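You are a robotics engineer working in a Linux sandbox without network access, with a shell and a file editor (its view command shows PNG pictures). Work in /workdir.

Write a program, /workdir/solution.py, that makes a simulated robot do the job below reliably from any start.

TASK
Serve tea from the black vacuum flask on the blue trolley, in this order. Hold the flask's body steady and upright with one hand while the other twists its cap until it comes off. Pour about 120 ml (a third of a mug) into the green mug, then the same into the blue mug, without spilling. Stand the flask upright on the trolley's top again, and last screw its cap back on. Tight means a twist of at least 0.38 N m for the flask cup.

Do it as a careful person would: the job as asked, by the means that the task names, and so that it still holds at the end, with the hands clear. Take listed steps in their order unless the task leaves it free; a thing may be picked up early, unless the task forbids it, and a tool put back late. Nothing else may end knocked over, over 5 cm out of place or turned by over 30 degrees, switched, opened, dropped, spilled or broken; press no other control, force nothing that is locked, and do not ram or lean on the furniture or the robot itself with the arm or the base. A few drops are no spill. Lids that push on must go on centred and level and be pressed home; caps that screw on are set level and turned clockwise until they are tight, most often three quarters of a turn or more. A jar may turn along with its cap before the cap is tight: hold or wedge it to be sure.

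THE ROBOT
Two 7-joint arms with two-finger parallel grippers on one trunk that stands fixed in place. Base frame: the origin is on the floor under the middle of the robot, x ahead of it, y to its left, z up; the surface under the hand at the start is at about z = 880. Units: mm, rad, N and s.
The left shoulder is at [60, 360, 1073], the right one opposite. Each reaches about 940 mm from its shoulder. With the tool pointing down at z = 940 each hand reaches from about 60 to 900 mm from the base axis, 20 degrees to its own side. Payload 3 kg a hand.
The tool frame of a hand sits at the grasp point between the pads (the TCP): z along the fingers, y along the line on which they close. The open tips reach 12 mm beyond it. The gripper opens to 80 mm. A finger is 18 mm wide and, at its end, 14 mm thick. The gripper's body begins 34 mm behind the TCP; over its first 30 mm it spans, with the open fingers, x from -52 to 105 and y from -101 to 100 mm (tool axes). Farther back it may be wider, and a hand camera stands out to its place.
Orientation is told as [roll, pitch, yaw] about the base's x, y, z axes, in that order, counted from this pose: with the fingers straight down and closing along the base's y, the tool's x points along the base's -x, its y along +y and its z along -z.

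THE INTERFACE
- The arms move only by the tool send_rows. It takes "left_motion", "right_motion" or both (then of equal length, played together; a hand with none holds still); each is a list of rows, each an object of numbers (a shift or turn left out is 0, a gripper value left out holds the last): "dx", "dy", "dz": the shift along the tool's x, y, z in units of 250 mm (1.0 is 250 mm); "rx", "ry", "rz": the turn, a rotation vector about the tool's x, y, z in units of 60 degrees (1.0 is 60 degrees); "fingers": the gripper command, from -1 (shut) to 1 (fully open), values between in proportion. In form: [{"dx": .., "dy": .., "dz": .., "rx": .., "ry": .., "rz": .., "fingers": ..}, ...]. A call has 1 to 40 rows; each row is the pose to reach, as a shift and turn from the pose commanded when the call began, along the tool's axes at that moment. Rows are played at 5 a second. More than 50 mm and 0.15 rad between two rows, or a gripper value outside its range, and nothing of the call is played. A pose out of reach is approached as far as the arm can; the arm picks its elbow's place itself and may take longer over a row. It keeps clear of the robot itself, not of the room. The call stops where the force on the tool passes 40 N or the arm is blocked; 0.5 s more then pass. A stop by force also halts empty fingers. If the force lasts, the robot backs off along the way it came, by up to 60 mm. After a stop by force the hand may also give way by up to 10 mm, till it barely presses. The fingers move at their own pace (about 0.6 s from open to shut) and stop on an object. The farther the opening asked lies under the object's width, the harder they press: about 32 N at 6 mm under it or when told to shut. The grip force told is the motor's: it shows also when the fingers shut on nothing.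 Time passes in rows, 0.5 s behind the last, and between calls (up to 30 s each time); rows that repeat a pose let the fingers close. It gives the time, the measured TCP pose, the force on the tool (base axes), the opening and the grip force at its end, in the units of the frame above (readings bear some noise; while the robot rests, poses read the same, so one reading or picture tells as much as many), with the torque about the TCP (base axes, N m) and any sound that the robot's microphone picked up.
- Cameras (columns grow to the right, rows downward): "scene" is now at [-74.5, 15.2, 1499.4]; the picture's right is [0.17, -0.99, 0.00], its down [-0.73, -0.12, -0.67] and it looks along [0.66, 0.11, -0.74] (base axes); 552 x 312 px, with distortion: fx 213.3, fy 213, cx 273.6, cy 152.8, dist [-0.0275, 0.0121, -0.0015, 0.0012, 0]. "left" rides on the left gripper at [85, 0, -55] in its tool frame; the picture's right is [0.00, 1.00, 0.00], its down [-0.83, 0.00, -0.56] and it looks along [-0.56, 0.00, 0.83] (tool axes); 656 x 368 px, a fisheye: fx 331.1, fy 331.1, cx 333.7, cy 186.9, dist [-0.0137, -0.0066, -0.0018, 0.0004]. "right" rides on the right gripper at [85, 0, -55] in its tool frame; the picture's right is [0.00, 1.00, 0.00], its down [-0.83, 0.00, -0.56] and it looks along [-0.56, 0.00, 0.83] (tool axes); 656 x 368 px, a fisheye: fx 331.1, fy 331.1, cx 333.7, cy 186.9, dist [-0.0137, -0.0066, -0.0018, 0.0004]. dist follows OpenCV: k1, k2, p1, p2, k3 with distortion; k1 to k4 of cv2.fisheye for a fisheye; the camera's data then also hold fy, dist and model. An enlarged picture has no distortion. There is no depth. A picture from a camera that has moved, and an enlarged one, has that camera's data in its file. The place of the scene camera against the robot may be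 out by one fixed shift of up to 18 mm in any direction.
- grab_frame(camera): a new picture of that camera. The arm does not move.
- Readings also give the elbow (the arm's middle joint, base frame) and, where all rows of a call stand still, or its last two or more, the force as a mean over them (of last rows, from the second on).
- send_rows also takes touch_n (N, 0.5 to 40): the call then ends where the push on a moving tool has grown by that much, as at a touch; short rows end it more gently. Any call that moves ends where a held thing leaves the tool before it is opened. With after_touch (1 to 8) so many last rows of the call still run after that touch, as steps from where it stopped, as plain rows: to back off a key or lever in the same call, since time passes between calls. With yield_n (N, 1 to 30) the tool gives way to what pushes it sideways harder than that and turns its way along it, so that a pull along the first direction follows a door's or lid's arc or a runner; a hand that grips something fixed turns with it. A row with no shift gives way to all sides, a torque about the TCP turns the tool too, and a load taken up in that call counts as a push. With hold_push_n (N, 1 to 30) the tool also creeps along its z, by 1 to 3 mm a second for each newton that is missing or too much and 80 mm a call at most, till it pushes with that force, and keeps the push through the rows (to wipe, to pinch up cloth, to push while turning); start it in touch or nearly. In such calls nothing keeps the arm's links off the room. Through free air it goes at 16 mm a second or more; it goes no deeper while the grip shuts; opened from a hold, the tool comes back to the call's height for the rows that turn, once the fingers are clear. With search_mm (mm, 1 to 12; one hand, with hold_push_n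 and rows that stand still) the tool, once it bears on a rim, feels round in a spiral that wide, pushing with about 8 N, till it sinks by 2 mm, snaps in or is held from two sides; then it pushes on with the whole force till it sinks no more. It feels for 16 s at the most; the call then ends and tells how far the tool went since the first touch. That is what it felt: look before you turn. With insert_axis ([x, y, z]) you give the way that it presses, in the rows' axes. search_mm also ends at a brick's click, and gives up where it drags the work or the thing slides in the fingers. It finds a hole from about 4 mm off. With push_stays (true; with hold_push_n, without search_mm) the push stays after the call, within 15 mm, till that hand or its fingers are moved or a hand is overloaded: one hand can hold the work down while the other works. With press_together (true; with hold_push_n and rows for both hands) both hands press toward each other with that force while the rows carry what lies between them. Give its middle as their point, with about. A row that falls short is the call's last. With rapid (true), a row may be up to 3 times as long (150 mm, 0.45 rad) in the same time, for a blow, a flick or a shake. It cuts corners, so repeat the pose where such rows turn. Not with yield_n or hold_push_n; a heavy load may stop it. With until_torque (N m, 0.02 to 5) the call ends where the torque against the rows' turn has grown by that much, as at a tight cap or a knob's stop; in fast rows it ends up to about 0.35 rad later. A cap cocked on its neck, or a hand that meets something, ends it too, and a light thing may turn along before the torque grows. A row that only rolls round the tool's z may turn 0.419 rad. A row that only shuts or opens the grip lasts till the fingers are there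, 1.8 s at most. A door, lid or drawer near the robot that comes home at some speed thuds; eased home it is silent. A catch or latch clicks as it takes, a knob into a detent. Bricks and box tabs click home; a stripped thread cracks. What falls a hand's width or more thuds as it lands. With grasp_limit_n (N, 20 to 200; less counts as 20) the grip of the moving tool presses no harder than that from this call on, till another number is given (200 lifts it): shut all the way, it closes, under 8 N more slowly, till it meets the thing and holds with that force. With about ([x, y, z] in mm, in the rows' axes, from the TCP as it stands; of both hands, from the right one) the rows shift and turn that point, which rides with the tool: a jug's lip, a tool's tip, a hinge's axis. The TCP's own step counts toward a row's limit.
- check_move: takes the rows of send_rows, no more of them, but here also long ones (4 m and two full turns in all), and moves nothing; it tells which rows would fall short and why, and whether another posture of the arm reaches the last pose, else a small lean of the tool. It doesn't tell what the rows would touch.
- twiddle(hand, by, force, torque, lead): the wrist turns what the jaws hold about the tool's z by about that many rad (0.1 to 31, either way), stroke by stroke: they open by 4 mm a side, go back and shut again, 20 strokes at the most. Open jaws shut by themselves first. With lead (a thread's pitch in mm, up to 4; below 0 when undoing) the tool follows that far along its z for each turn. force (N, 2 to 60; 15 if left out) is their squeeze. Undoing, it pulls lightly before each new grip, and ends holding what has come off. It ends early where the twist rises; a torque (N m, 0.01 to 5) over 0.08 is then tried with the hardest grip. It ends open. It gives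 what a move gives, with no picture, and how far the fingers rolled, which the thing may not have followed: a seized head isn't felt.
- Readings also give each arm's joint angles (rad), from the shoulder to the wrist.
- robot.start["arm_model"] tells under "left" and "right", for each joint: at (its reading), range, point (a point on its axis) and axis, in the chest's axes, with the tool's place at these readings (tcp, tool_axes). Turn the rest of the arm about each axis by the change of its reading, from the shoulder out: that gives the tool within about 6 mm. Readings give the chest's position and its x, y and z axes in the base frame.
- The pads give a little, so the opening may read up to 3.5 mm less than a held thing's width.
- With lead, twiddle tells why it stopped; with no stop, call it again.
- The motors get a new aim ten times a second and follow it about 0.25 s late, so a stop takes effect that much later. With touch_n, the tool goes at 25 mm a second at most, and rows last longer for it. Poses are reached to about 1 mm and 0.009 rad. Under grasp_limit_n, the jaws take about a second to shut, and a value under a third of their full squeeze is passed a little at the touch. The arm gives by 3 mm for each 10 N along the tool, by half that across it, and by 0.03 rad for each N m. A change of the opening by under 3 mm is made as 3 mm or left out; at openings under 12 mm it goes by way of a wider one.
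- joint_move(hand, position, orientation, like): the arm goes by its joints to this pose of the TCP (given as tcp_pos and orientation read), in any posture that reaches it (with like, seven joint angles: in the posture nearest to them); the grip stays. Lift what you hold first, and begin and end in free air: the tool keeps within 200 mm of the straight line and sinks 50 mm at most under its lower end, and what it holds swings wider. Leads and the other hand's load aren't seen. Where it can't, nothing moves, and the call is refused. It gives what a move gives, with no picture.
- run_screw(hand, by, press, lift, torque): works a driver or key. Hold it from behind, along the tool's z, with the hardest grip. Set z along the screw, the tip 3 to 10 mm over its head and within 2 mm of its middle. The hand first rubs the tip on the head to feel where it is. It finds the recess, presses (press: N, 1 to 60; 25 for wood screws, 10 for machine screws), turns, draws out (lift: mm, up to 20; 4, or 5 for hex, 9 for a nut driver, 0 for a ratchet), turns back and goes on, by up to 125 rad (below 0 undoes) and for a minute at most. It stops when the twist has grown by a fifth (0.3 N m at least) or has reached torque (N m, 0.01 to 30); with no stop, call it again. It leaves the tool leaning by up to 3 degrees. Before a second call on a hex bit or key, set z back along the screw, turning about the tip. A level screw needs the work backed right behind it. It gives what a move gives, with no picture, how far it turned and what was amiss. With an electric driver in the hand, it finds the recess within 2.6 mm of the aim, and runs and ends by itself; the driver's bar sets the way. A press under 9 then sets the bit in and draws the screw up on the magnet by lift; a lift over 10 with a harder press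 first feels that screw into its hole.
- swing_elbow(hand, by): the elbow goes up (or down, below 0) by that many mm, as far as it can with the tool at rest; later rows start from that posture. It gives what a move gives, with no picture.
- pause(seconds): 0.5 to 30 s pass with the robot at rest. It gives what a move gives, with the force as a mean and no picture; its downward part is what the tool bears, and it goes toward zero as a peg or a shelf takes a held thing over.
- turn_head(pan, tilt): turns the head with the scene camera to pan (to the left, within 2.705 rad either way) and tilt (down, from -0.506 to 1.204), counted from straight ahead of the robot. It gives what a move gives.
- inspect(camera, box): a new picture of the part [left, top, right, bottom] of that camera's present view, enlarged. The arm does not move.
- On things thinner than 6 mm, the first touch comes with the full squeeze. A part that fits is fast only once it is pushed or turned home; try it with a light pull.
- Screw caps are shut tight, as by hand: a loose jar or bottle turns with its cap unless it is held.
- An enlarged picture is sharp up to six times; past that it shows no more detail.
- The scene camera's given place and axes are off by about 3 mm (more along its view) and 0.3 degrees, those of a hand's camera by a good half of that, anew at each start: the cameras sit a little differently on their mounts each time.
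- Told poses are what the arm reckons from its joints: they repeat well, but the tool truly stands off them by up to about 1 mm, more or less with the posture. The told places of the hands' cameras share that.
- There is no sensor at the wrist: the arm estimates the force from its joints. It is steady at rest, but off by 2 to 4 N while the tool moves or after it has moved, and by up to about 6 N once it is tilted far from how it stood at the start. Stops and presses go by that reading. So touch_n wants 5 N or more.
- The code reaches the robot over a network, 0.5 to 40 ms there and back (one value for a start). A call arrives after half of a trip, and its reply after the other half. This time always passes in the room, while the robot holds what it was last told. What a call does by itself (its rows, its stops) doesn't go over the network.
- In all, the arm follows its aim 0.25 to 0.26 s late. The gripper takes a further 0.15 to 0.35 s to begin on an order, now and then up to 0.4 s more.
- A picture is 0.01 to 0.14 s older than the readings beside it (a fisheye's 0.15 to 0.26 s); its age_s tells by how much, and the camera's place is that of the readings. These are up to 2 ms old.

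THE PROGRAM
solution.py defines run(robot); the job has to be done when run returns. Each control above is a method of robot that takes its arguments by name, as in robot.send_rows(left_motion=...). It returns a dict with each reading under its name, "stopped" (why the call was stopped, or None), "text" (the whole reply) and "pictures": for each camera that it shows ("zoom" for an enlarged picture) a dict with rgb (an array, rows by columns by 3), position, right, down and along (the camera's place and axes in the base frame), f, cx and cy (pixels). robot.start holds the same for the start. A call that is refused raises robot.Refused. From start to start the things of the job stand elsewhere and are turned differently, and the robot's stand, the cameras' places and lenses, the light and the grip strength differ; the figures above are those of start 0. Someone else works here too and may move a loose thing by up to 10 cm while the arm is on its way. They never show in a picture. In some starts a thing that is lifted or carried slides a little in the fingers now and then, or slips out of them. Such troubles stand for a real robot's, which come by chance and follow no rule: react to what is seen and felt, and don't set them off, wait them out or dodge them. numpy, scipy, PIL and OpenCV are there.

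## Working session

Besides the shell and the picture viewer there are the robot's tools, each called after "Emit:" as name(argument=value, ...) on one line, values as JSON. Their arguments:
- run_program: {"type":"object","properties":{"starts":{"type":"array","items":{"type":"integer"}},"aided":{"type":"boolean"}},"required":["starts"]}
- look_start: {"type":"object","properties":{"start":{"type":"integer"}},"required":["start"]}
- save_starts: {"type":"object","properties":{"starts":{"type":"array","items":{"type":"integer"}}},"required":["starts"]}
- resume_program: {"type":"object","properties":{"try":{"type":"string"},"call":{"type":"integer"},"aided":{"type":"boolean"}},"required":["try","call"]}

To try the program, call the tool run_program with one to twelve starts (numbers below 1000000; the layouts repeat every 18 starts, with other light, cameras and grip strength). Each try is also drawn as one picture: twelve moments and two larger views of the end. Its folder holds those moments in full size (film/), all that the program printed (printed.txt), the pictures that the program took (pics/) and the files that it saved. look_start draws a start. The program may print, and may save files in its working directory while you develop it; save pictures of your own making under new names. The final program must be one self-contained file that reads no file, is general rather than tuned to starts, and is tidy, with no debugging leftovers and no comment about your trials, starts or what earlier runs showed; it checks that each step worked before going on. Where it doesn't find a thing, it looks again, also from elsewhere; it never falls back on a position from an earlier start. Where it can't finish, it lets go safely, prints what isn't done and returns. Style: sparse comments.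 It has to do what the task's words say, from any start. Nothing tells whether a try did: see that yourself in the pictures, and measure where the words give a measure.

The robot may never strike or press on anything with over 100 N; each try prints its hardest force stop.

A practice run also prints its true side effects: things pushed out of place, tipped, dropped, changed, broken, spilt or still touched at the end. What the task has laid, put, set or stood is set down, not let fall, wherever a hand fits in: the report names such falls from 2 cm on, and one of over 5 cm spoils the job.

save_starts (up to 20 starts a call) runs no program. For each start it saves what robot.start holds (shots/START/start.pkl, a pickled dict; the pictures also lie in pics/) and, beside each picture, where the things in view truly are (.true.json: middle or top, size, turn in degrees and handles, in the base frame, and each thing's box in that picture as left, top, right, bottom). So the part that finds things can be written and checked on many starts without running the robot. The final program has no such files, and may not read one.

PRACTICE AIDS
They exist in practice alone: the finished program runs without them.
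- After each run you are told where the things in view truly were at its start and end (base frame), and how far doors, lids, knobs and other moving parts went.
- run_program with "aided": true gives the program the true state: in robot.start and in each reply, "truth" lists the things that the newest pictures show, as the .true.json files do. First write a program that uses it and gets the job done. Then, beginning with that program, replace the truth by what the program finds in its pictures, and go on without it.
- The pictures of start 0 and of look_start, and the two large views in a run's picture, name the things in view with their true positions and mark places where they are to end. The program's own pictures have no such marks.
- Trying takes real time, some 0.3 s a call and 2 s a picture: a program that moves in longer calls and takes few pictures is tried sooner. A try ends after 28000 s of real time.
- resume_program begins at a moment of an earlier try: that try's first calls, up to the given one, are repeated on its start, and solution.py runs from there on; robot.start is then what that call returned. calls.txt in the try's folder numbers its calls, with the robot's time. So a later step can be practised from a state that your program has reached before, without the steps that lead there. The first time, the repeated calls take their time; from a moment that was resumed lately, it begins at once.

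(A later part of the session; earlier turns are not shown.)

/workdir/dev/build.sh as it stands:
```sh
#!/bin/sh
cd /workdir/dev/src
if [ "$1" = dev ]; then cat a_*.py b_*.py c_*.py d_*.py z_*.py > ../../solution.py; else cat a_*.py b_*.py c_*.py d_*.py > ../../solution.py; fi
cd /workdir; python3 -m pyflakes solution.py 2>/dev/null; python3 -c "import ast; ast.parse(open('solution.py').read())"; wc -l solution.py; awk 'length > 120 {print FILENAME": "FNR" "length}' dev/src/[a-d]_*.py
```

```bash
cd /workdir; sed -n 431,840p dev/src/d_job.py
```

```text
    def over_cap(self, seat, height):
        """The left hand's pose at a height over the cap's seat, turned as it is now."""
        return seat[0] + height * UP, down_axes(bearing_of(self.pose("left")[1][:, 0]))

    def grip_on_neck(self, seat, height):
        """Opens the fingers, brings them round the cap on the neck and shuts them; True where the cap is there."""
        if self.read("left", "opening") < 78:
            self.grip("left", False)
        if self.feel("left", self.over_cap(seat, height), 10):
            self.send("left", [{"dz": -6 / 250}])
        self.grip("left", True)
        return self.holds("left")

    def carry_cap(self, way):
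        """Moves the cap along a way; False where it has slipped out."""
        self.trolley.things.pop("cap", None)
        self.play("left", through([self.pose("left"), *way], 20, 0.12))
        if self.holds("left") and not close(self.pose("left"), way[-1], 10, 0.1):
            raise Unfinished("the left hand was held up")
        return self.holds("left")

    def cap_has_slid(self, by_sight=True):
        """Whether the fingers have closed in on the cap's rounded crown, or it is seen to hang low."""
        return self.read("left", "opening") < 68.5 or by_sight and cap_hangs_low(self.grab("left"), self.pose("left"))

    def lift_cap(self, rest, height):
        """Lifts the gripped cap off its rest. Where it slides in the fingers it is put back and False is returned."""
        self.play("left", steps(self.pose("left"), self.over_cap(rest, height), 8, 0.05))
        low = self.cap_has_slid()
        if low and self.holds("left"):
            self.feel("left", self.over_cap(rest, 0), 6)
        return self.holds("left") and not low

    def open_flask(self):
        self.find_trolley()
        self.find_things()
        self.take_flask()
        if not self.neck_in_reach():
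            self.stand_flask()
        place = self.place_for_cap() or self.make_room() and self.place_for_cap()
        seat = cap_pose(self.trolley, self.flask()[0][:2])
        self.go("left", raised(seat, OVER_NECK))
        self.go("left", raised(seat, 48), within=1.5)
        if self.feel("left", seat, 10):
            raise Unfinished("the fingers do not pass the cap")
        self.twist_off(seat)
        for _ in range(3):
            if place and self.holds("left"):
                self.lower_cap(place, None)
            if self.holds("left") or self.find_cap() or not self.cap_from_neck():
                break
        self.park_left()

    def twist_off(self, seat):
        """Unscrews the cap, with open fingers round it to begin with, and lifts it clear of the neck."""
        for stroke in range(8):
            self.roll(WRIST_CLOCKWISE)
            if not self.grip_on_neck(seat, 3 if stroke else 0):
                raise Unfinished("the cap is not between the fingers")
            self.roll(WRIST_CLOCKWISE + 0.3, step=0.05)
            self.roll(WRIST_ANTICLOCKWISE, step=0.3, rise=2.4, until_torque=0.5)
            if not self.holds("right"):
                raise Unfinished("the flask has left the hand")
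            before = self.pose("left")[0][2]
            self.send("left", [{"dz": -2.5 / 250}, {"dz": -5 / 250}])
            if self.pose("left")[0][2] - before > 3:
                return self.lift_off_neck(seat)
            self.send("left", [{"dz": 5 / 250}])
            self.grip("left", False)
        raise Unfinished("the cap does not come off")

    def lift_off_neck(self, seat):
        """Lifts the loose cap; where it slips it is taken again, unless it has fallen off the flask."""
        self.cap_loose = True
        for _ in range(4):
            if self.lift_cap(seat, OVER_NECK):
                break
            if not self.grip_on_neck(seat, 4):
                self.grip("left", False)
                self.go("left", self.over_cap(seat, OVER_NECK), mm=15)
                break
        else:
            self.cap_loose = False
            raise Unfinished("the cap keeps slipping")
        self.roll(WRIST_MIDDLE)

    def cap_from_neck(self):
        """Feels whether the cap has dropped back onto the neck, and if so lifts it off."""
        seat = cap_pose(self.trolley, self.flask()[0][:2])
        self.go("left", raised(seat, OVER_NECK))
        self.lift_off_neck(seat)
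        return self.holds("left")

    def place_for_cap(self):
        swept = swept_in_serving(*self.planner("right"), self.hold, self.flask(), self.view_of_pour)
        place = plan_cap_place(*self.planner("left"), self.flask()[0][:2], self.cap_way_from(None),
                               self.right_side(), swept)
        return place and cap_grip(self.trolley, *place)

    def lower_cap(self, place, start):
        """Carries the cap to a place on the top and opens the fingers; False where it has slipped out on the way."""
        there = self.carry_cap(self.cap_way_from(start)(place))
        if there:
            self.feel("left", raised(place, -6), 6)
            self.trolley.things["cap"] = place[0][:2]
        self.grip("left", False)
        return there

    def leave_top(self):
        """Opens the left hand and lifts it over the flask's height."""
        if self.read("left", "opening") < 78:
            self.grip("left", False)
        p, R = self.pose("left")
        if p[2] < self.trolley.top + 280:
            self.go("left", (np.r_[p[:2], max(p[2] + 45, self.trolley.top + 150)], R), mm=12, within=40)
            self.go("left", aloft(self.trolley, (p, R)), within=40)

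    def hover_over_cap(self, must_see):
        """Looks at the cap from close above until it is as expected; returns the grip for it, or None."""
        trolley = self.trolley
        for _ in range(3):
            xy, axis, grip = trolley.things["cap"], trolley.cap_axis, self.grip_for_cap()
            if grip is None:
                break
            self.leave_top()
            self.go("left", aloft(trolley, grip))
            self.go("left", raised(backed(grip, 48), 67), mm=30)
            if not self.cap_seen_at(self.look("left"), trolley.point(xy, CAP_R)) and must_see:
                break
            if apart(trolley.things["cap"], xy) < 12 and abs(axis @ trolley.cap_axis) > 0.95:
                grips = cap_grips(trolley, trolley.things["cap"], trolley.cap_axis)
                return min(grips, key=lambda other: apart(other[1], grip[1]) + abs(other[0][2] - grip[0][2]))
        return None

    def pick_cap(self, must_see):
        """Grips the cap where it stands or lies; returns the grip, or None."""
        grip = self.hover_over_cap(must_see)
        if grip is None:
            return None
        self.go("left", backed(grip, 48), mm=20, within=1.5)
        if self.feel("left", grip, 10):
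            return None
        self.grip("left", True)
        return grip if self.holds("left") else None

    def right_cap(self, grip):
        """Takes the cap to a free place; one that has fallen over is there taken aslant, leant over and let go."""
        trolley, axis = self.trolley, self.trolley.cap_axis
        near = grip[0][:2] if self.neck_in_reach() else trolley.centre
        place = plan_cap_place(*self.planner("left"), near, self.cap_way_from(grip), self.right_side(),
                               slants=SLANTS if axis[2] < 0.5 else ())
        if place is None:
            return False
        slants = SLANTS if axis @ grip[1][:, 0] > 0 else SLANTS[::-1]
        rest, take, leave = (cap_grip(trolley, *place, lies(axis), slant) for slant in (0, *slants))
        if self.lower_cap(rest, grip) and axis[2] < 0.5:
            self.go("left", backed(rest, 12), mm=8)
            self.go("left", backed(take, 12), mm=8, rad=0.08)
            self.feel("left", take, 8)
            self.grip("left", True)
            over = trolley.point(place[0], 85)
            if self.carry_cap([(over, take[1]), (over, leave[1])]):
                self.feel("left", (over - 35 * UP, leave[1]), 6)
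            self.grip("left", False)
            self.go("left", backed(self.pose("left"), 45), mm=10)
            self.go("left", raised(rest, 115), mm=20)
        return True

    def bring_cap(self, grip, by_sight):
        """Carries the cap to over the neck in stretches; where it slides, it is put back and False is returned."""
        way = through([grip, *self.cap_way_from(None)(grip)[::-1]], 19, 0.12)
        for k in range(0, len(way), 6):
            if not self.carry_cap(way[k:k + 6]):
                return False
            if self.cap_has_slid(by_sight):
                p, R = self.pose("left")
                self.lower_cap(grip, (np.r_[p[:2], grip[0][2]], R))
                return False
        return True

    def fetch_cap(self):
        """Brings the cap from the top to over the flask's neck; one that has fallen is first set right."""
        for attempt in range(12):
            seen, ready = self.find_cap(), self.neck_in_reach()
            if not seen and ready and self.cap_from_neck():
                return
            if seen and not self.grip_for_cap():
                self.note_handles()
            free, stands = seen and self.grip_for_cap(), self.trolley.cap_axis[2] > 0.5
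            if (not free or stands and not ready) and self.make_room():
                continue
            if not free:
                break
            grip = self.pick_cap(attempt < 2)
            if grip and ready and self.trolley.cap_axis[2] > 0.5:
                if self.bring_cap(grip, attempt < 5):
                    return
            elif grip and not self.right_cap(grip) and not self.make_room(parked=True):
                break
        raise Unfinished("the cap was not found or could not be gripped")

    def seat_cap(self, seat, aside):
        """Lowers the held cap over the neck, feeling round where it bears on the lip; True where it sits level."""
        def held_over(height):
            return self.holds("left") and self.pose("left")[0][2] > seat[0][2] + height
        aim, lip = (seat[0] + aside, seat[1]), FLASK_H - CAPPED_H + CAP_H - 8
        if not self.carry_cap([self.over_cap(aim, OVER_NECK)]):
            return False
        self.roll(WRIST_ANTICLOCKWISE)
        self.play("left", [self.over_cap(aim, OVER_NECK - 2)])
        self.feel("left", self.over_cap(aim, -8), 12)
        if held_over(lip):
            self.send("left", [{}] * 5, hold_push_n=8, search_mm=7)
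        # A cap that has slid in the fingers keeps the hand high; only a fresh grip tells how deep it sits.
        if not held_over(lip) and self.grip_on_neck(seat, 4) and not held_over(16):
            return True
        self.lift_off_neck(seat)
        return False

    def twist(self):
        return (self.read("left", "wrist_torque")[2] - self.read("right", "wrist_torque")[2]) / 2

    def twist_on(self, seat):
        """Turns the seated cap clockwise until it is tight; False where it binds too early to be on its thread."""
        turned, slack = 0.0, self.twist()
        for _ in range(10):
            before, hardest = self.joints("left")[6], 0.0
            if self.roll(WRIST_CLOCKWISE, step=0.105, hold_push_n=5, until_torque=0.3):
                for _ in range(15):
                    self.send("left", [{"rz": 0.04}] * 2)
                    hardest = max(hardest, self.twist() - slack)
                    if hardest > 0.58:
                        break
            turned += before - self.joints("left")[6]
            if hardest > (0.58 if turned < 2 * np.pi else 0.46):
                print(f"Cap: turned {np.degrees(turned):.0f} degrees, up to {hardest:.2f} N m")
                return turned > 1.5 * np.pi
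            self.grip("left", False)
            self.roll(WRIST_ANTICLOCKWISE)
            slack = self.twist()
            if not self.grip_on_neck(seat, 1):
                break
        raise Unfinished("the cap does not get tight")

    def close_flask(self):
        for aside in [np.zeros(3), *circle(0, 4, full_turn(3))] * 2:
            if not self.holds("left"):
                self.fetch_cap()
            seat = cap_pose(self.trolley, self.flask()[0][:2])
            if self.seat_cap(seat, aside):
                self.cap_loose = False
                if self.twist_on(seat):
                    return
                self.grip("left", False)
                self.twist_off(seat)
        raise Unfinished("the cap does not go on level")

    # Pouring

    def fill(self, colour):
        tried, self.levels = [], [0.0]
        for _ in range(8):
            if colour not in self.find_things():
                raise Unfinished("the mug is not in sight")
            self.check_hold()
            if self.hold.depth > GRIP_DEPTH + 2.5:
                self.stand_nearby()
            things = dict(self.trolley.things)
            plan = plan_pour(*self.planner("right"), self.hold, self.flask(), things[colour], self.view_of_pour)
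            if plan is None:
                raise Unfinished("the mug is out of reach")
            pour, path = plan
            if not self.carry(flask_way(self.trolley, self.hold, self.flask(), pour.at(0))):
                continue
            self.note_things()
            if self.moved_since(things) or not self.carry(pour.between(0, FIRST_TILT, 3.6)):
                continue
            pic, amount = self.look_from(self.view_of_pour(pour, path, tried), tried), None
            if colour in self.note_mugs(pic) and not self.moved_since(things):
                amount = self.pour_portion(pour, pic, self.trolley.things[colour])
            self.park_left()
            self.carry(pour.between(FIRST_TILT, 0, 3.6))
            if amount is not None:
                print(f"The {colour} mug: {amount:.0f} ml")
                if abs(amount - PORTION) > 25:
                    raise Unfinished("the amount is not right")
                return
        raise Unfinished("the flask could not be brought over the mug, or the tea not be seen")

    def aim_lip(self, pour, rim, pic):
        """The pour set right for how the flask now sits in the hand."""
        slide = flask_slide(pic, self.flask()) if self.check_hold() else None
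        if slide is not None and abs(slide) > 6:
            self.hold = self.hold.slid(-0.6 * slide)
        return Pour(self.trolley, self.hold, rim[:2], pour.bearing, pour.hand_side)

    def level(self, pic, rim):
        """What is in the mug, or None; a reading far under the two before it is taken as not seen."""
        seen = tea_in(pic, rim, self.flask())
        if seen is None or seen < min(self.levels[-2:]) - 20:
            return None
        self.levels.append(seen)
        return seen

    def pour_portion(self, pour, pic, mug):
        """Pours from the first tilt and back to it; returns what is in the mug, or None where it was lost from view."""
        box = box_round(pic, self.trolley.point(mug, 75), 85)
        pic = self.zoom("left", box)
        rim, share = fit_rim(pic, self.trolley.point(mug, RIM_H))
        amount = self.level(pic, rim) if share > 0.6 else None
        for _ in range(3):
            if amount is None or amount > ENOUGH or self.steepest == LAST_TILT:
                break
            pour = self.let_run(pour, rim, box, amount)
            self.move_flask(pour.between(self.tilt(), max(FIRST_TILT, self.tilt() - 12), 4))
            self.call("pause", seconds=1)
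            self.check_hold()
            amount = self.level(self.zoom("left", box), rim)
        self.move_flask(pour.between(self.tilt(), FIRST_TILT, 3))
        return self.levels[-1] if self.levels[-1] > ENOUGH else amount

    def let_run(self, pour, rim, box, amount):
        """Tilts on until the mug has nearly its portion; returns the pour as last aimed."""
        tilt, then, step, running = self.tilt(), self.now["t"] - 1, 0.0, False
        while tilt < LAST_TILT:
            pic = self.zoom("left", box)
            seen = self.level(pic, rim)
            if seen is None:
                break
            rate = max(0.0, seen - amount) / max(0.3, self.now["t"] - then)
            amount, then, running = max(amount, seen), self.now["t"], running or rate > 0
            if amount + 0.35 * rate > PORTION - 12:
                break
            if rate < 3:
                before = self.tilt()
                pour = self.aim_lip(pour, rim, pic)
                tilt += self.tilt() - before
            dry_step = float(np.clip((max(74, self.steepest - 4) - tilt) / 2, 1, 4))
            step = stream_step(amount, rate, step) if running else dry_step
            tilt = min(LAST_TILT, tilt + step)
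            self.steepest = max(self.steepest, tilt)
            if self.move_flask([pour.at(tilt)]):
                break
        return pour

    # The end

    def clear_left(self):
        if self.cap_loose and self.holds("left"):
            place = self.place_for_cap()
            if place is None:
                raise Unfinished("there is no free place for the cap")
            self.go("left", (np.r_[self.pose("left")[0][:2], self.trolley.top + 305], self.pose("left")[1]), mm=15)
            self.lower_cap(place, None)
        if self.lookout:
            self.leave_top()
            self.park_left()

    def clear_right(self):
        if self.flask_lifted and self.holds("right"):
            self.stand_nearby()
        if self.holds("right"):
            foot = self.flask()[0]
            self.grip("right", False)
            self.go("right", backed(self.pose("right"), 85), mm=8)
            pic = self.look("right")
            self.go("right", raised(backed(self.pose("right"), 70), 150), mm=25, within=80)
            if not self.cap_loose and flask_ahead(pic, foot, 40) is None:
                raise Unfinished("the flask is not seen standing with its cap on")


def stream_step(amount, rate, last_step):
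    """Degrees to tilt further to keep up a thin stream; near the end each step is given time to show."""
    if amount > PORTION - 35 and last_step > 0.25:
        return 0.0
    wanted = np.clip((PORTION - amount) / 4, 6, 14)
    return float(np.clip((wanted - rate) / 16 + wanted / 30, 0, 1))


def run(robot):
    job = TeaService(robot)
    left_undone = ["take the cap off", *(f"pour into the {colour} mug" for colour in COLOURS), "stand the flask",
                   "screw the cap on", "take the right hand away", "take the left hand away"]

    def done(step, action, *args):
        try:
            action(*args)
        except (Unfinished, robot.Refused, np.linalg.LinAlgError) as why:
            print(f"Could not {step}: {why}")
            return False
        left_undone.remove(step)
        return True

    if done("take the cap off", job.open_flask):
        for colour in COLOURS:
            if not done(f"pour into the {colour} mug", job.fill, colour) and job.levels[-1] < ENOUGH:
                break
        if done("stand the flask", job.stand_flask):
            done("screw the cap on", job.close_flask)
    done("take the left hand away", job.clear_left)
    done("take the right hand away", job.clear_right)
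    print("Not done: " + "; ".join(left_undone) if left_undone else "Tea is served.")
```

```bash
cd /workdir; cat dev/src/b_vis.py
```

```text
# Pictures

def project(pic, points):
    d = points - pic["position"]
    x, y, z = d @ pic["right"], d @ pic["down"], d @ pic["along"]
    if pic.get("model") == "fisheye":
        r = np.hypot(x, y) + 1e-9
        angle = np.arctan2(r, z)
        s = angle * np.polyval([*pic["dist"][::-1], 1], angle * angle) / r
        u, v = x * s, y * s
    else:
        u, v = x / np.maximum(z, 1e-3), y / np.maximum(z, 1e-3)
        if pic.get("model") == "radial":
            k1, k2, p1, p2, k3 = pic["dist"]
            r2 = u * u + v * v
            g = np.polyval([k3, k2, k1, 1], r2)
            u, v = u * g + 2 * p1 * u * v + p2 * (r2 + 2 * u * u), v * g + p1 * (r2 + 2 * v * v) + 2 * p2 * u * v
    return np.stack([pic["cx"] + pic["f"] * u, pic["cy"] + pic.get("fy", pic["f"]) * v], -1)


def at_height(eye, points, z):
    return eye + (points - eye) * (z - eye[2]) / (points[..., 2:] - eye[2])


def inside(pic, px):
    return ((px > 2) & (px < np.array(pic["rgb"].shape[1::-1]) - 3)).all(-1)


def box_round(pic, point, half):
    middle, r = project(pic, point), half * pic["f"] / apart(point, pic["position"])
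    size = pic["rgb"].shape[1::-1]
    return [int(v) for v in np.clip([middle - r, middle + r], 0, size).ravel()]


def sample(image, px):
    planes = image.reshape(*image.shape[:2], -1)
    where = px.reshape(-1, 2).T[::-1]
    values = [map_coordinates(planes[..., k], where, order=1, mode="nearest") for k in range(planes.shape[2])]
    return np.stack(values, -1).reshape(*px.shape[:-1], *image.shape[2:])


def peaks(score, apart_by, most):
    """Flat indices of the highest local maxima of a table."""
    found = np.flatnonzero(score == maximum_filter(score, apart_by))
    return found[np.argsort(-score.flat[found])[:most]]


def log_colours(pic, blur=0.8):
    return np.log(cv2.GaussianBlur(pic["rgb"].astype(np.float32), (0, 0), blur) + 8)


def level_view(pic, centre, half, step):
    """The picture as a map of a level square: its points, their log colours and which of them are in view."""
    side = around(half, step)
    points = (centre + lattice(side, side, [0])).reshape(len(side), len(side), 3)
    px = project(pic, points)
    return points, sample(log_colours(pic), px), inside(pic, px)


def edge_field(pic, blur=0.9):
    """Colour gradients (rows, columns, x|y, colour) with smooth shading taken out."""
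    image = np.sqrt(pic["rgb"].astype(np.float32) + 10)
    image = cv2.GaussianBlur(image, (0, 0), blur) - 0.8 * cv2.GaussianBlur(image, (0, 0), 4 * blur)
    return np.stack(np.gradient(image, axis=(0, 1))[::-1], 2)


def edge_strength(pic, field, curves, soft):
    """How clearly, from 0 to 1, an edge of the picture runs along each of the curves (..., points, 3)."""
    px = project(pic, curves)
    along = unit(np.gradient(px, axis=-2) + 1e-9)
    g = sample(field, px)
    across = np.linalg.norm(g[..., 0, :] * along[..., 1:] - g[..., 1, :] * along[..., :1], axis=-1)
    lengthwise = np.linalg.norm(g[..., 0, :] * along[..., :1] + g[..., 1, :] * along[..., 1:], axis=-1)
    clear = np.maximum(0, across - lengthwise)
    return (clear / (clear + soft) * inside(pic, px)).mean(-1)


def flanks(eye, points, axes, radius, lengths):
    """The two outline edges of cylinders as seen from the eye: (cylinder, side, length, 3)."""
    w = points - eye
    w = w - (w * axes).sum(-1, keepdims=True) * axes
    s = np.minimum(radius / np.linalg.norm(w, axis=-1, keepdims=True), 0.99)
    back, out = -radius * s * unit(w), radius * np.sqrt(1 - s * s) * np.cross(axes, unit(w))
    ends = np.stack([points + back + out, points + back - out], -2)
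    return ends[..., None, :] + lengths[:, None] * np.broadcast_to(axes, points.shape)[..., None, None, :]


def far_arcs(eye, centres, radius, spread):
    """Arcs of level circles on the side away from the eye, or with a negative radius on the near side."""
    away = np.arctan2(centres[:, 1] - eye[1], centres[:, 0] - eye[0])
    return circle(centres[:, None], radius, away[:, None] + np.linspace(-spread, spread, 15))


def mount_shift(pic, tool, opening):
    """How far a hand camera sits from its nominal place, from the edges of the pads in its picture."""
    s = np.linspace(0.12, 0.88, 10)[:, None]
    corner = np.array([11.25, opening / 2 + 7.8, -6.05])
    one = np.stack([corner + s * [0, 0, 16.7], corner + s[::-1] * [-18, 0, 0]])
    edges = np.concatenate([one, one[:, ::-1] * [1, -1, 1]])
    grey = np.sqrt(cv2.GaussianBlur(pic["rgb"].astype(np.float32).mean(2), (0, 0), 1.0) + 5)
    slope = np.dstack(np.gradient(grey)[::-1])
    best = np.zeros(3)
    for span, step in ((7, 0.5), (0.6, 0.1)):
        shifts = best + lattice(*[around(span, step)] * 3)
        px = project(pic, placed(edges - shifts[:, None, None], tool))
        along, g = unit(px[..., -1, :] - px[..., 0, :]), sample(slope, px).mean(-2)
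        clear = np.sqrt(np.maximum(g[..., 1] * along[..., 0] - g[..., 0] * along[..., 1], 0))
        k = clear.sum(1).argmax()
        best = shifts[k]
    return best if clear[k].min() > 0.5 else None


def trolley_in(pic, near, half):
    """Middle and turn of the trolley's top, from the blue rim round its mat."""
    points, colours, seen = level_view(pic, near, half, 3.0)
    blue = (np.clip(2 * (colours[..., 2] - colours[..., :2].max(-1)), 0, 1) * seen).astype(np.float32)
    side = around(384, 3.0)
    cells = lattice(side, side).reshape(len(side), len(side), 2)
    best = 0.3, None
    for turn in np.radians(around(30, 2)):
        out = (np.abs(cells @ spin(UP, turn)[:2, :2]) - MAT_HALF).max(-1)
        rim, mat = np.abs(out - 5) < 5, np.abs(out + 7) < 5
        fit = cv2.filter2D(blue, -1, (rim / rim.sum() - mat / mat.sum()).astype(np.float32), borderType=0)
        if fit.max() > best[0]:
            best = fit.max(), (points.reshape(-1, 3)[fit.argmax(), :2], turn)
    return best[1]


def fit_rim(pic, centre):
    """Middle of a mug's rim, from the edge between its white inside and its dark lip; and the share of it seen."""
    grey = cv2.GaussianBlur(pic["rgb"].astype(np.float32).mean(2), (0, 0), 0.9)
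    angles, eye = full_turn(90), pic["position"]
    for span in (7.0, 2.5):
        spokes = circle(centre, RIM_R + around(span, 0.1), angles[:, None])
        px = project(pic, spokes)
        fall = -np.gradient(sample(grey, px), axis=1) * inside(pic, px)
        strong = fall.max(1) > max(0.1, 0.2 * np.percentile(fall.max(1), 75))
        if strong.sum() < 20:
            return centre, 0.0
        edge = spokes[np.arange(len(angles)), fall.argmax(1)][strong]
        fit = least_squares(lambda c: np.linalg.norm(at_height(eye, edge, c[2]) - c, axis=1) - RIM_R,
                            centre, loss="cauchy", f_scale=span / 8)
        centre = fit.x
    return centre, float((np.abs(fit.fun) < 1.0).sum() / len(angles))


def tinted(pic, points, least):
    """For each mug's colour, which of the points show it."""
    r, g, b = np.moveaxis(sample(log_colours(pic), project(pic, points)), -1, 0)
    return {"green": (g - r > least) & (g - b > least - 0.05), "blue": (g - r > least) & (b - g > least)}


def mugs_in(pic, near, half):
    """The middles of the mugs' rims by colour, at the height of near and within half of it."""
    points, colours, seen = level_view(pic, near, half + 50, 2.0)
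    light = colours.min(-1)

    def shifted(radius, angle):
        return np.roll(light, np.round(-radius / 2 * heading(angle)[:2]).astype(int), (0, 1))
    drops = [shifted(36, a) - np.minimum(shifted(43, a), shifted(46, a)) for a in full_turn(24)]
    score = np.clip(drops, -0.2, 0.6).mean(0) * seen
    peaks = (score == maximum_filter(score, 25)) & (score > 0.25)
    found = {}
    for guess in points[peaks][np.argsort(-score[peaks])[:6]]:
        centre, share = fit_rim(pic, guess)
        tints = tinted(pic, circle(centre, np.arange(45, 75, 2.0), full_turn(90)[:, None]), 0.3)
        colour = max(tints, key=lambda name: tints[name].mean())
        if share > 0.5 and abs(centre[2] - near[2]) < 35 and tints[colour].mean() > 0.005:
            found.setdefault(colour, at_height(pic["position"], centre, near[2]))
    return found


def handle_in(pic, rim, colour):
    """The direction of a mug's handle, a narrow band of its colour; zero where that is not seen."""
    angles = full_turn(120)
    shown = 1.0 * tinted(pic, rim - RIM_H * UP + rings(HANDLE_BOW, 120).reshape(-1, 120, 3), 0.17)[colour]
    narrow = shown - np.maximum(np.roll(shown, 6, 1), np.roll(shown, -6, 1))
    score = gaussian_filter1d(narrow.mean(0), 1.5, mode="wrap")
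    return heading(angles[score.argmax()])[:2] * (score.max() > 0.25)


def dark_and_grey(pic, points):
    colours = sample(log_colours(pic, 1.5), project(pic, points))
    return ((colours.max(-1) < np.log(150)) & (np.ptp(colours, axis=-1) < 0.3)).mean(-1)


def flask_from_above(pic, feet):
    """Which of the feet the capped flask stands on, by its outline; or None."""
    field, eye = edge_field(pic), pic["position"]
    for _ in range(2):
        feet = feet[dark_and_grey(pic, feet[:, None] + np.linspace(20, 235, 12)[:, None] * UP) > 0.9]
        if not len(feet):
            return None
        sides = edge_strength(pic, field, flanks(eye, feet, UP, FLASK_R - 0.5, np.linspace(15, 235, 20)), 0.1)
        crown = edge_strength(pic, field, far_arcs(eye, feet + (CAPPED_H - 4) * UP, CAP_R - 3, 1.2), 0.1)
        score = (sides.sum(1) + sides.min(1) + 2 * crown) / 5
        best = feet[score.argmax()]
        feet = best + lattice(around(6, 1), around(6, 1), [0])
    return best if score.max() > 0.55 else None


def grey_edges(pic, blur):
    coloured = maximum_filter(np.ptp(log_colours(pic, 2 * blur), axis=-1), int(8 * blur)) > 0.3
    return edge_field(pic, blur) * ~coloured[..., None, None]


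def lying_axes(azimuths):
    return np.array([unit(heading(azimuth) - 0.05 * UP) for azimuth in azimuths])


def lies(axis):
    return np.abs(axis[..., 2]) < 0.5


def cap_outline(eye, middles, axes):
    """The outlines of caps whose axes point to their crowns: (cap, mouth|crown|flank|flank, point, 3)."""
    view, middles, axes = unit(eye - middles)[:, None], middles[:, None], axes[:, None]
    side, facing = unit(np.cross(axes, view)), (axes * view).sum(-1, keepdims=True)
    t, s = np.linspace(-1.4, 1.4, 12)[:, None], np.linspace(0, 1, 12)[:, None]
    spokes = np.sign(facing - 0.01) * np.cos(t) * np.cross(side, axes) + np.sin(t) * side
    rounding = unit(np.abs((spokes * view).sum(-1, keepdims=True)) * axes - np.abs(facing) * spokes)
    wall = [(46 * s - 21) * axes + k * (35.8 - 2.1 * s) * side for k in (1, -1)]
    return middles[:, None] + np.stack([37 * spokes - 31 * axes, 26.3 * axes - 29 * spokes + 4.8 * rounding, *wall], 1)


def fit_cap(pic, field, places, top, axes):
    """The score, middle and axis of the cap whose outline fits best in all its parts."""
    heights = top + np.where(lies(axes), CAP_R, CAP_H / 2)
    middles = np.c_[np.repeat(places, len(axes), 0), np.tile(heights, len(places))]
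    axes = np.tile(axes, (len(places), 1))
    curves = cap_outline(pic["position"], middles, axes)
    lengths = np.linalg.norm(np.diff(project(pic, curves), axis=-2), axis=-1).sum(-1)
    score = np.exp(np.average(np.log(edge_strength(pic, field, curves, 0.04) + 1e-3), 1, lengths))
    return score.max(), middles[score.argmax()], axes[score.argmax()]


def cap_guesses(pic, places, top):
    """The three likeliest of the places for the cap."""
    feet = np.c_[places, np.full(len(places), top)]
    places = places[dark_and_grey(pic, feet[:, None] + rings([(20, 55), (20, 15)], 6)) > 0.9]
    field, axes = grey_edges(pic, 1.4), np.vstack([UP, lying_axes(full_turn(16)[:8])])
    for _ in range(3):
        if len(places):
            middle = fit_cap(pic, field, places, top, axes)[1]
            places = places[np.linalg.norm(places - middle[:2], axis=1) > 40]
            yield middle


def cap_in(pic, guess, top):
    """The cap's middle and axis in an enlarged picture, or None; a dark bore tells its mouth from its crown."""
    blur = 0.6 * pic["f"] / apart(guess, pic["position"])
    coarse, fine, fits = grey_edges(pic, 2 * blur), grey_edges(pic, blur), []
    for axes in (UP[None], -UP[None], *lying_axes(full_turn(24)).reshape(4, 6, 3)):
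        _, middle, axis = fit_cap(pic, coarse, guess[:2] + lattice(*[around(32, 2)] * 2), top, axes)
        axes = lying_axes(bearing_of(axis) + around(0.15, 0.03)) if lies(axis) else axes
        fits.append(fit_cap(pic, fine, middle[:2] + lattice(*[around(3, 0.6)] * 2), top, axes))
    score, middle, axis = max(fits, key=lambda fit: fit[0])
    view = unit(pic["position"] - middle)
    end = axis * np.sign(axis @ view)
    spokes = np.array([spin(end, angle) @ unit(np.cross(end, view)) for angle in full_turn(24)])
    rim, bore = (sample(log_colours(pic), project(pic, middle + 31 * end + r * spokes)).mean() for r in (33, 18))
    return (middle, -end if rim - bore > 0.4 * (end @ view) else end) if score > 0.45 else None


def flask_ahead(pic, guess, span):
    """Foot of the capped flask as a hand beside it sees it, from its edges and the black seam under the cap."""
    field, grey, eye = edge_field(pic), log_colours(pic).mean(-1), pic["position"]
    for step in (max(0.5, span / 70), 0.25):
        feet = guess + lattice(around(span, step), around(span, step), [0])
        feet = feet[np.linalg.norm((feet - eye)[:, :2], axis=1) > FLASK_R + 50]
        below, seam, above = (sample(grey, project(pic, far_arcs(eye, feet + h * UP, -FLASK_R, 0.9)))
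                              for h in (SHOULDER_H - 8, SHOULDER_H - 2, SHOULDER_H + 4))
        dark = np.clip(np.minimum(below, above) - seam, 0, 0.6).mean(1) / 0.6
        feet, dark = feet[dark > 0.4], dark[dark > 0.4]
        if not len(feet):
            return None
        sides = edge_strength(pic, field, flanks(eye, feet, UP, FLASK_R, np.linspace(55, 175, 30)), 0.3)
        score = dark * np.sqrt(sides.prod(1))
        guess, span = feet[score.argmax()], 4.0
    return guess if score.max() > 0.3 else None


def flask_in_hand(pic, tool, play):
    """Where the flask's axis passes the pads and its direction, in the tool frame; or None."""
    depths, leans = np.arange(-4, 26, 0.4), np.arange(-0.56, 0.3, 0.012)
    grid = lattice(depths, leans)
    points, axes = grid[:, :1] * UP, unit(grid[:, 1:] * UP - [1, 0, 0])
    eye = (pic["position"] - tool[0]) @ tool[1]
    edges = flanks(eye, points, axes, FLASK_R, np.linspace(-78, -18, 30))
    sides = edge_strength(pic, edge_field(pic), placed(edges, tool), 0.15)
    # Each edge fixes a plane through the camera that touches the flask; the true pair meets between the pads.
    normals = unit(np.cross(edges[:, :, 0] - eye, edges[:, :, -1] - eye))
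    normals *= np.sign((normals * (points - eye)[:, None]).sum(-1, keepdims=True))
    highest, best = 0.75, None
    for i, j in product(*(peaks(side.reshape(len(depths), -1), 5, 10) for side in sides.T)):
        planes = np.array([normals[i, 0], normals[j, 1]])
        axis = unit(np.cross(*planes))
        point = np.linalg.solve([*planes, [1, 0, 0]], [*(FLASK_R + planes @ eye), 0])
        score = sides[i, 0] + sides[j, 1] - 0.05 * ((point[1] / play) ** 2 + (axis[1] / 0.015) ** 2)
        if score > highest:
            highest, best = score, (point, -np.sign(axis[0]) * axis)
    return best


def flask_slide(pic, flask):
    """How far along its axis the flask lies off its expected place, from its lip and shoulder; or None."""
    shifts, field = lattice(around(3, 1.5), around(3, 1.5), np.arange(-40, 25)), edge_field(pic, 1.5)
    score = sum(edge_strength(pic, field, placed(shifts[:, None] + rings([edge], 24), flask), 0.15)
                for edge in FLASK_EDGES)
    return shifts[score.argmax(), 2] if score.max() > 0.7 else None


def cap_hangs_low(pic, tool):
    """Whether the far edge of the cap's top shows between the fingers."""
    arcs = circle(np.arange(-4, 16, 0.5)[:, None, None] * UP, CAP_R - 3, np.pi + np.linspace(-0.8, 0.8, 30))
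    return edge_strength(pic, edge_field(pic), placed(arcs, tool), 0.15).max() > 0.5


def behind_flask(flask, eye, points):
    rays = points + np.linspace(30, 170, 15)[:, None, None] * unit(eye - points)
    x, y, h = np.moveaxis((rays - flask[0]) @ flask[1], -1, 0)
    return ((np.hypot(x, y) < np.where(h < SHOULDER_H, FLASK_R, NECK_R) + 4) & (h < FLASK_H + 4)).any(0)


def tea_in(pic, rim, flask):
    """Millilitres in a mug, from the height at which the tea meets its far wall; None if moved or hidden."""
    (seen, share), eye = fit_rim(pic, rim), pic["position"]
    angles = bearing_of(rim - eye) + np.linspace(-0.85, 0.85, 45)
    angles = angles[~behind_flask(flask, eye, circle(rim - 44 * UP, BORE_R, angles))]
    if share < 0.35 or apart(seen[:2], rim[:2]) > 6 or len(angles) < 8:
        return None
    depths = np.arange(86, 8, -0.25)
    wall = circle(rim, BORE_R, angles) - depths[:, None, None] * UP
    red, _, blue = np.median(sample(log_colours(pic, 1.0), project(pic, wall)), axis=1).T
    shade = red - 1.5 * blue  # Tea is both redder and darker than the wall; reflections can take either away.
    brown = np.cumsum(np.clip(shade - np.percentile(shade, 15) - 0.7, -0.1, 0.1))
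    brown -= np.minimum.accumulate(brown)
    if brown.max() < 0.5:
        return 0.0
    first = max(0, int(brown.argmax()) - 8)
    line = depths[first + gaussian_filter1d(blue, 2, order=1)[first:first + 40].argmax()]
    return max(1.0, float(BORE_DEPTH - line) * ML_PER_MM)
```

```bash
cd /workdir; sh dev/build.sh; cp solution.py dev/final_v9.py; rm -rf dev/src_v9; cp -r dev/src dev/src_v9; md5sum solution.py; grep -n -i "spy\|truth\|open(\|pickle\|debug" solution.py
```

```text
1674 solution.py
e180a9b3d811be2df7e52fb1fbfb1405  solution.py
```

Emit:
run_program(starts=[154,155,156,157,158,159,160,161,162,163,164,165])

```text
start 154: the program ran to its end; ended at 647 s after 594 calls; force stops 0; side effects: none; picture: runs/048_start154/film.png
truly, at the start (base frame, mm): vacuum flask middle [538.0, -221.0, 1002.0], turned 152.0 degrees; enamel mug middle [555.0, 77.0, 923.0], turned 3.0 degrees; enamel mug middle [699.0, -57.0, 923.0], turned -10.0 degrees; hoist trolley top top [600.0, -70.0, 883.0], turned 90.0 degrees; flask cup middle [538.0, -221.0, 1102.0], turned 152.0 degrees
truly, at the end (base frame, mm): vacuum flask middle [539.0, -221.0, 1002.0], turned 111.0 degrees; enamel mug middle [555.0, 77.0, 923.0], turned 3.0 degrees; enamel mug middle [699.0, -57.0, 923.0], turned -10.0 degrees; hoist trolley top top [600.0, -70.0, 883.0], turned 90.0 degrees; flask cup middle [480.0, -90.0, 914.0], turned 172.0 degrees
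The green mug: 120 ml
The blue mug: 119 ml
Could not screw the cap on: the cap was not found or could not be gripped
Could not take the right hand away: the right hand was held up (out of reach)
Not done: screw the cap on; take the right hand away

start 155: the program ran to its end; ended at 360 s after 455 calls; force stops 0; side effects: none; picture: runs/048_start155/film.png
truly, at the start (base frame, mm): vacuum flask middle [337.0, -176.0, 1002.0], turned -72.0 degrees; enamel mug middle [425.0, 61.0, 923.0], turned 167.0 degrees; enamel mug middle [582.0, 163.0, 923.0], turned 11.0 degrees; hoist trolley top top [600.0, 30.0, 883.0], turned 90.0 degrees; flask cup middle [337.0, -176.0, 1102.0], turned -72.0 degrees
truly, at the end (base frame, mm): vacuum flask middle [377.0, -137.0, 1002.0], turned -116.0 degrees; enamel mug middle [425.0, 61.0, 923.0], turned 167.0 degrees; enamel mug middle [582.0, 163.0, 923.0], turned 11.0 degrees; hoist trolley top top [600.0, 30.0, 883.0], turned 90.0 degrees; flask cup middle [377.0, -137.0, 1102.0], turned 39.0 degrees
The green mug: 120 ml
The blue mug: 120 ml
Cap: turned 347 degrees, up to 0.58 N m
Tea is served.

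start 156: the program ran to its end; ended at 371 s after 469 calls; force stops 0; side effects: none; picture: runs/048_start156/film.png
truly, at the start (base frame, mm): vacuum flask middle [501.0, -172.0, 1002.0], turned -107.0 degrees; enamel mug middle [552.0, 89.0, 923.0], turned 79.0 degrees; enamel mug middle [876.0, 93.0, 923.0], turned -148.0 degrees; hoist trolley top top [650.0, -20.0, 883.0], turned 90.0 degrees; flask cup middle [501.0, -172.0, 1102.0], turned -107.0 degrees
truly, at the end (base frame, mm): vacuum flask middle [502.0, -173.0, 1002.0], turned -109.0 degrees; enamel mug middle [552.0, 89.0, 923.0], turned 79.0 degrees; enamel mug middle [876.0, 93.0, 923.0], turned -148.0 degrees; hoist trolley top top [650.0, -20.0, 883.0], turned 90.0 degrees; flask cup middle [502.0, -173.0, 1102.0], turned 0.0 degrees
The green mug: 122 ml
The blue mug: 126 ml
Cap: turned 344 degrees, up to 0.61 N m
Tea is served.

start 157: the program ran to its end; ended at 345 s after 451 calls; force stops 0; side effects: none; picture: runs/048_start157/film.png
truly, at the start (base frame, mm): vacuum flask middle [556.0, -123.0, 1002.0], turned 86.0 degrees; enamel mug middle [379.0, 114.0, 923.0], turned -44.0 degrees; enamel mug middle [719.0, 205.0, 923.0], turned -169.0 degrees; hoist trolley top top [600.0, 30.0, 883.0], turned 90.0 degrees; flask cup middle [556.0, -123.0, 1102.0], turned 86.0 degrees
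truly, at the end (base frame, mm): vacuum flask middle [558.0, -121.0, 1002.0], turned 90.0 degrees; enamel mug middle [379.0, 114.0, 923.0], turned -44.0 degrees; enamel mug middle [719.0, 205.0, 923.0], turned -169.0 degrees; hoist trolley top top [600.0, 30.0, 883.0], turned 90.0 degrees; flask cup middle [558.0, -121.0, 1102.0], turned 89.0 degrees
The green mug: 121 ml
The blue mug: 119 ml
Cap: turned 342 degrees, up to 0.58 N m
Tea is served.

start 158: the program ran to its end; ended at 359 s after 425 calls; force stops 0; side effects: none; picture: runs/048_start158/film.png
truly, at the start (base frame, mm): vacuum flask middle [504.0, -115.0, 1002.0], turned 167.0 degrees; enamel mug middle [492.0, 97.0, 923.0], turned 152.0 degrees; enamel mug middle [706.0, -55.0, 923.0], turned -4.0 degrees; hoist trolley top top [600.0, -70.0, 883.0], turned 90.0 degrees; flask cup middle [504.0, -115.0, 1102.0], turned 167.0 degrees
truly, at the end (base frame, mm): vacuum flask middle [504.0, -116.0, 1002.0], turned 167.0 degrees; enamel mug middle [492.0, 97.0, 923.0], turned 152.0 degrees; enamel mug middle [706.0, -55.0, 923.0], turned -4.0 degrees; hoist trolley top top [600.0, -70.0, 883.0], turned 90.0 degrees; flask cup middle [504.0, -116.0, 1102.0], turned 20.0 degrees
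The green mug: 124 ml
The blue mug: 120 ml
Cap: turned 343 degrees, up to 0.63 N m
Tea is served.

start 159: the program ran to its end; ended at 300 s after 388 calls; force stops 0; side effects: none; picture: runs/048_start159/film.png
truly, at the start (base frame, mm): vacuum flask middle [467.0, -102.0, 1002.0], turned -168.0 degrees; enamel mug middle [509.0, 17.0, 923.0], turned -171.0 degrees; enamel mug middle [668.0, -48.0, 923.0], turned -179.0 degrees; hoist trolley top top [650.0, -20.0, 883.0], turned 90.0 degrees; flask cup middle [467.0, -102.0, 1102.0], turned -168.0 degrees
truly, at the end (base frame, mm): vacuum flask middle [467.0, -122.0, 1002.0], turned -168.0 degrees; enamel mug middle [509.0, 17.0, 923.0], turned -171.0 degrees; enamel mug middle [668.0, -48.0, 923.0], turned -179.0 degrees; hoist trolley top top [650.0, -20.0, 883.0], turned 90.0 degrees; flask cup middle [467.0, -122.0, 1102.0], turned -51.0 degrees
The green mug: 123 ml
The blue mug: 116 ml
Cap: turned 346 degrees, up to 0.70 N m
Tea is served.

start 160: the program ran to its end; ended at 361 s after 447 calls; force stops 0; side effects: none; picture: runs/048_start160/film.png
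truly, at the start (base frame, mm): vacuum flask middle [538.0, -232.0, 1002.0], turned 10.0 degrees; enamel mug middle [333.0, -23.0, 923.0], turned 4.0 degrees; enamel mug middle [720.0, 98.0, 923.0], turned 5.0 degrees; hoist trolley top top [550.0, -70.0, 883.0], turned 90.0 degrees; flask cup middle [538.0, -232.0, 1102.0], turned 10.0 degrees
truly, at the end (base frame, mm): vacuum flask middle [497.0, -191.0, 1002.0], turned 12.0 degrees; enamel mug middle [333.0, -23.0, 923.0], turned 4.0 degrees; enamel mug middle [720.0, 98.0, 923.0], turned 5.0 degrees; hoist trolley top top [550.0, -70.0, 883.0], turned 90.0 degrees; flask cup middle [497.0, -191.0, 1102.0], turned 120.0 degrees
The green mug: 128 ml
The blue mug: 119 ml
Cap: turned 339 degrees, up to 0.61 N m
Tea is served.

start 161: the program ran to its end; ended at 334 s after 429 calls; force stops 0; side effects: none; picture: runs/048_start161/film.png
truly, at the start (base frame, mm): vacuum flask middle [481.0, -98.0, 1002.0], turned 144.0 degrees; enamel mug middle [481.0, 76.0, 923.0], turned 57.0 degrees; enamel mug middle [799.0, 168.0, 923.0], turned -82.0 degrees; hoist trolley top top [600.0, 30.0, 883.0], turned 90.0 degrees; flask cup middle [481.0, -98.0, 1102.0], turned 144.0 degrees
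truly, at the end (base frame, mm): vacuum flask middle [482.0, -98.0, 1002.0], turned 143.0 degrees; enamel mug middle [481.0, 76.0, 923.0], turned 57.0 degrees; enamel mug middle [799.0, 168.0, 923.0], turned -82.0 degrees; hoist trolley top top [600.0, 30.0, 883.0], turned 90.0 degrees; flask cup middle [482.0, -98.0, 1102.0], turned -99.0 degrees
The green mug: 122 ml
The blue mug: 120 ml
Cap: turned 347 degrees, up to 0.63 N m
Tea is served.

start 162: the program ran to its end; ended at 379 s after 453 calls; force stops 0; side effects: none; picture: runs/048_start162/film.png
truly, at the start (base frame, mm): vacuum flask middle [475.0, -66.0, 1002.0], turned -3.0 degrees; enamel mug middle [492.0, 143.0, 923.0], turned -106.0 degrees; enamel mug middle [735.0, 83.0, 923.0], turned 1.0 degrees; hoist trolley top top [650.0, -20.0, 883.0], turned 90.0 degrees; flask cup middle [475.0, -66.0, 1102.0], turned -3.0 degrees
truly, at the end (base frame, mm): vacuum flask middle [443.0, -164.0, 1002.0], turned -11.0 degrees; enamel mug middle [492.0, 143.0, 923.0], turned -106.0 degrees; enamel mug middle [735.0, 83.0, 923.0], turned 1.0 degrees; hoist trolley top top [650.0, -20.0, 883.0], turned 90.0 degrees; flask cup middle [443.0, -164.0, 1102.0], turned 95.0 degrees
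The green mug: 124 ml
The blue mug: 116 ml
Cap: turned 363 degrees, up to 0.80 N m
Tea is served.

start 163: the program ran to its end; ended at 447 s after 481 calls; force stops 0; side effects: none; picture: runs/048_start163/film.png
truly, at the start (base frame, mm): vacuum flask middle [463.0, -77.0, 1002.0], turned 34.0 degrees; enamel mug middle [386.0, 125.0, 923.0], turned -122.0 degrees; enamel mug middle [610.0, 123.0, 923.0], turned -64.0 degrees; hoist trolley top top [600.0, -20.0, 883.0], turned 90.0 degrees; flask cup middle [463.0, -77.0, 1102.0], turned 34.0 degrees
truly, at the end (base frame, mm): vacuum flask middle [463.0, -77.0, 1002.0], turned 38.0 degrees; enamel mug middle [386.0, 125.0, 923.0], turned -122.0 degrees; enamel mug middle [610.0, 123.0, 923.0], turned -64.0 degrees; hoist trolley top top [600.0, -20.0, 883.0], turned 90.0 degrees; flask cup middle [463.0, -77.0, 1102.0], turned -38.0 degrees
truly, parts that move: hoist trolley top drawer slides from 0 (shut) to 396 (open) mm: 0 at the start, 0 to 0 on the way, 0 at the end
The green mug: 122 ml
The blue mug: 120 ml
Cap: turned 353 degrees, up to 0.61 N m
Tea is served.

start 164: the program ran to its end; ended at 368 s after 470 calls; force stops 0; side effects: none; picture: runs/048_start164/film.png
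truly, at the start (base frame, mm): vacuum flask middle [377.0, -89.0, 1002.0], turned -31.0 degrees; enamel mug middle [547.0, 7.0, 923.0], turned 28.0 degrees; enamel mug middle [512.0, -194.0, 923.0], turned -78.0 degrees; hoist trolley top top [550.0, -70.0, 883.0], turned 90.0 degrees; flask cup middle [377.0, -89.0, 1102.0], turned -31.0 degrees
truly, at the end (base frame, mm): vacuum flask middle [336.0, -89.0, 1002.0], turned -40.0 degrees; enamel mug middle [547.0, 7.0, 923.0], turned 28.0 degrees; enamel mug middle [512.0, -194.0, 923.0], turned -78.0 degrees; hoist trolley top top [550.0, -70.0, 883.0], turned 90.0 degrees; flask cup middle [336.0, -89.0, 1102.0], turned 174.0 degrees
The green mug: 120 ml
The blue mug: 117 ml
Cap: turned 353 degrees, up to 0.66 N m
Tea is served.

start 165: the program ran to its end; ended at 334 s after 426 calls; force stops 0; side effects: none; picture: runs/048_start165/film.png
truly, at the start (base frame, mm): vacuum flask middle [480.0, -142.0, 1002.0], turned -142.0 degrees; enamel mug middle [394.0, 139.0, 923.0], turned -175.0 degrees; enamel mug middle [773.0, 71.0, 923.0], turned -28.0 degrees; hoist trolley top top [650.0, 30.0, 883.0], turned 90.0 degrees; flask cup middle [480.0, -142.0, 1102.0], turned -142.0 degrees
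truly, at the end (base frame, mm): vacuum flask middle [480.0, -122.0, 1002.0], turned -142.0 degrees; enamel mug middle [394.0, 139.0, 923.0], turned -175.0 degrees; enamel mug middle [773.0, 71.0, 923.0], turned -28.0 degrees; hoist trolley top top [650.0, 30.0, 883.0], turned 90.0 degrees; flask cup middle [480.0, -122.0, 1102.0], turned 10.0 degrees
The green mug: 121 ml
The blue mug: 116 ml
Cap: turned 341 degrees, up to 0.58 N m
Tea is served.
```

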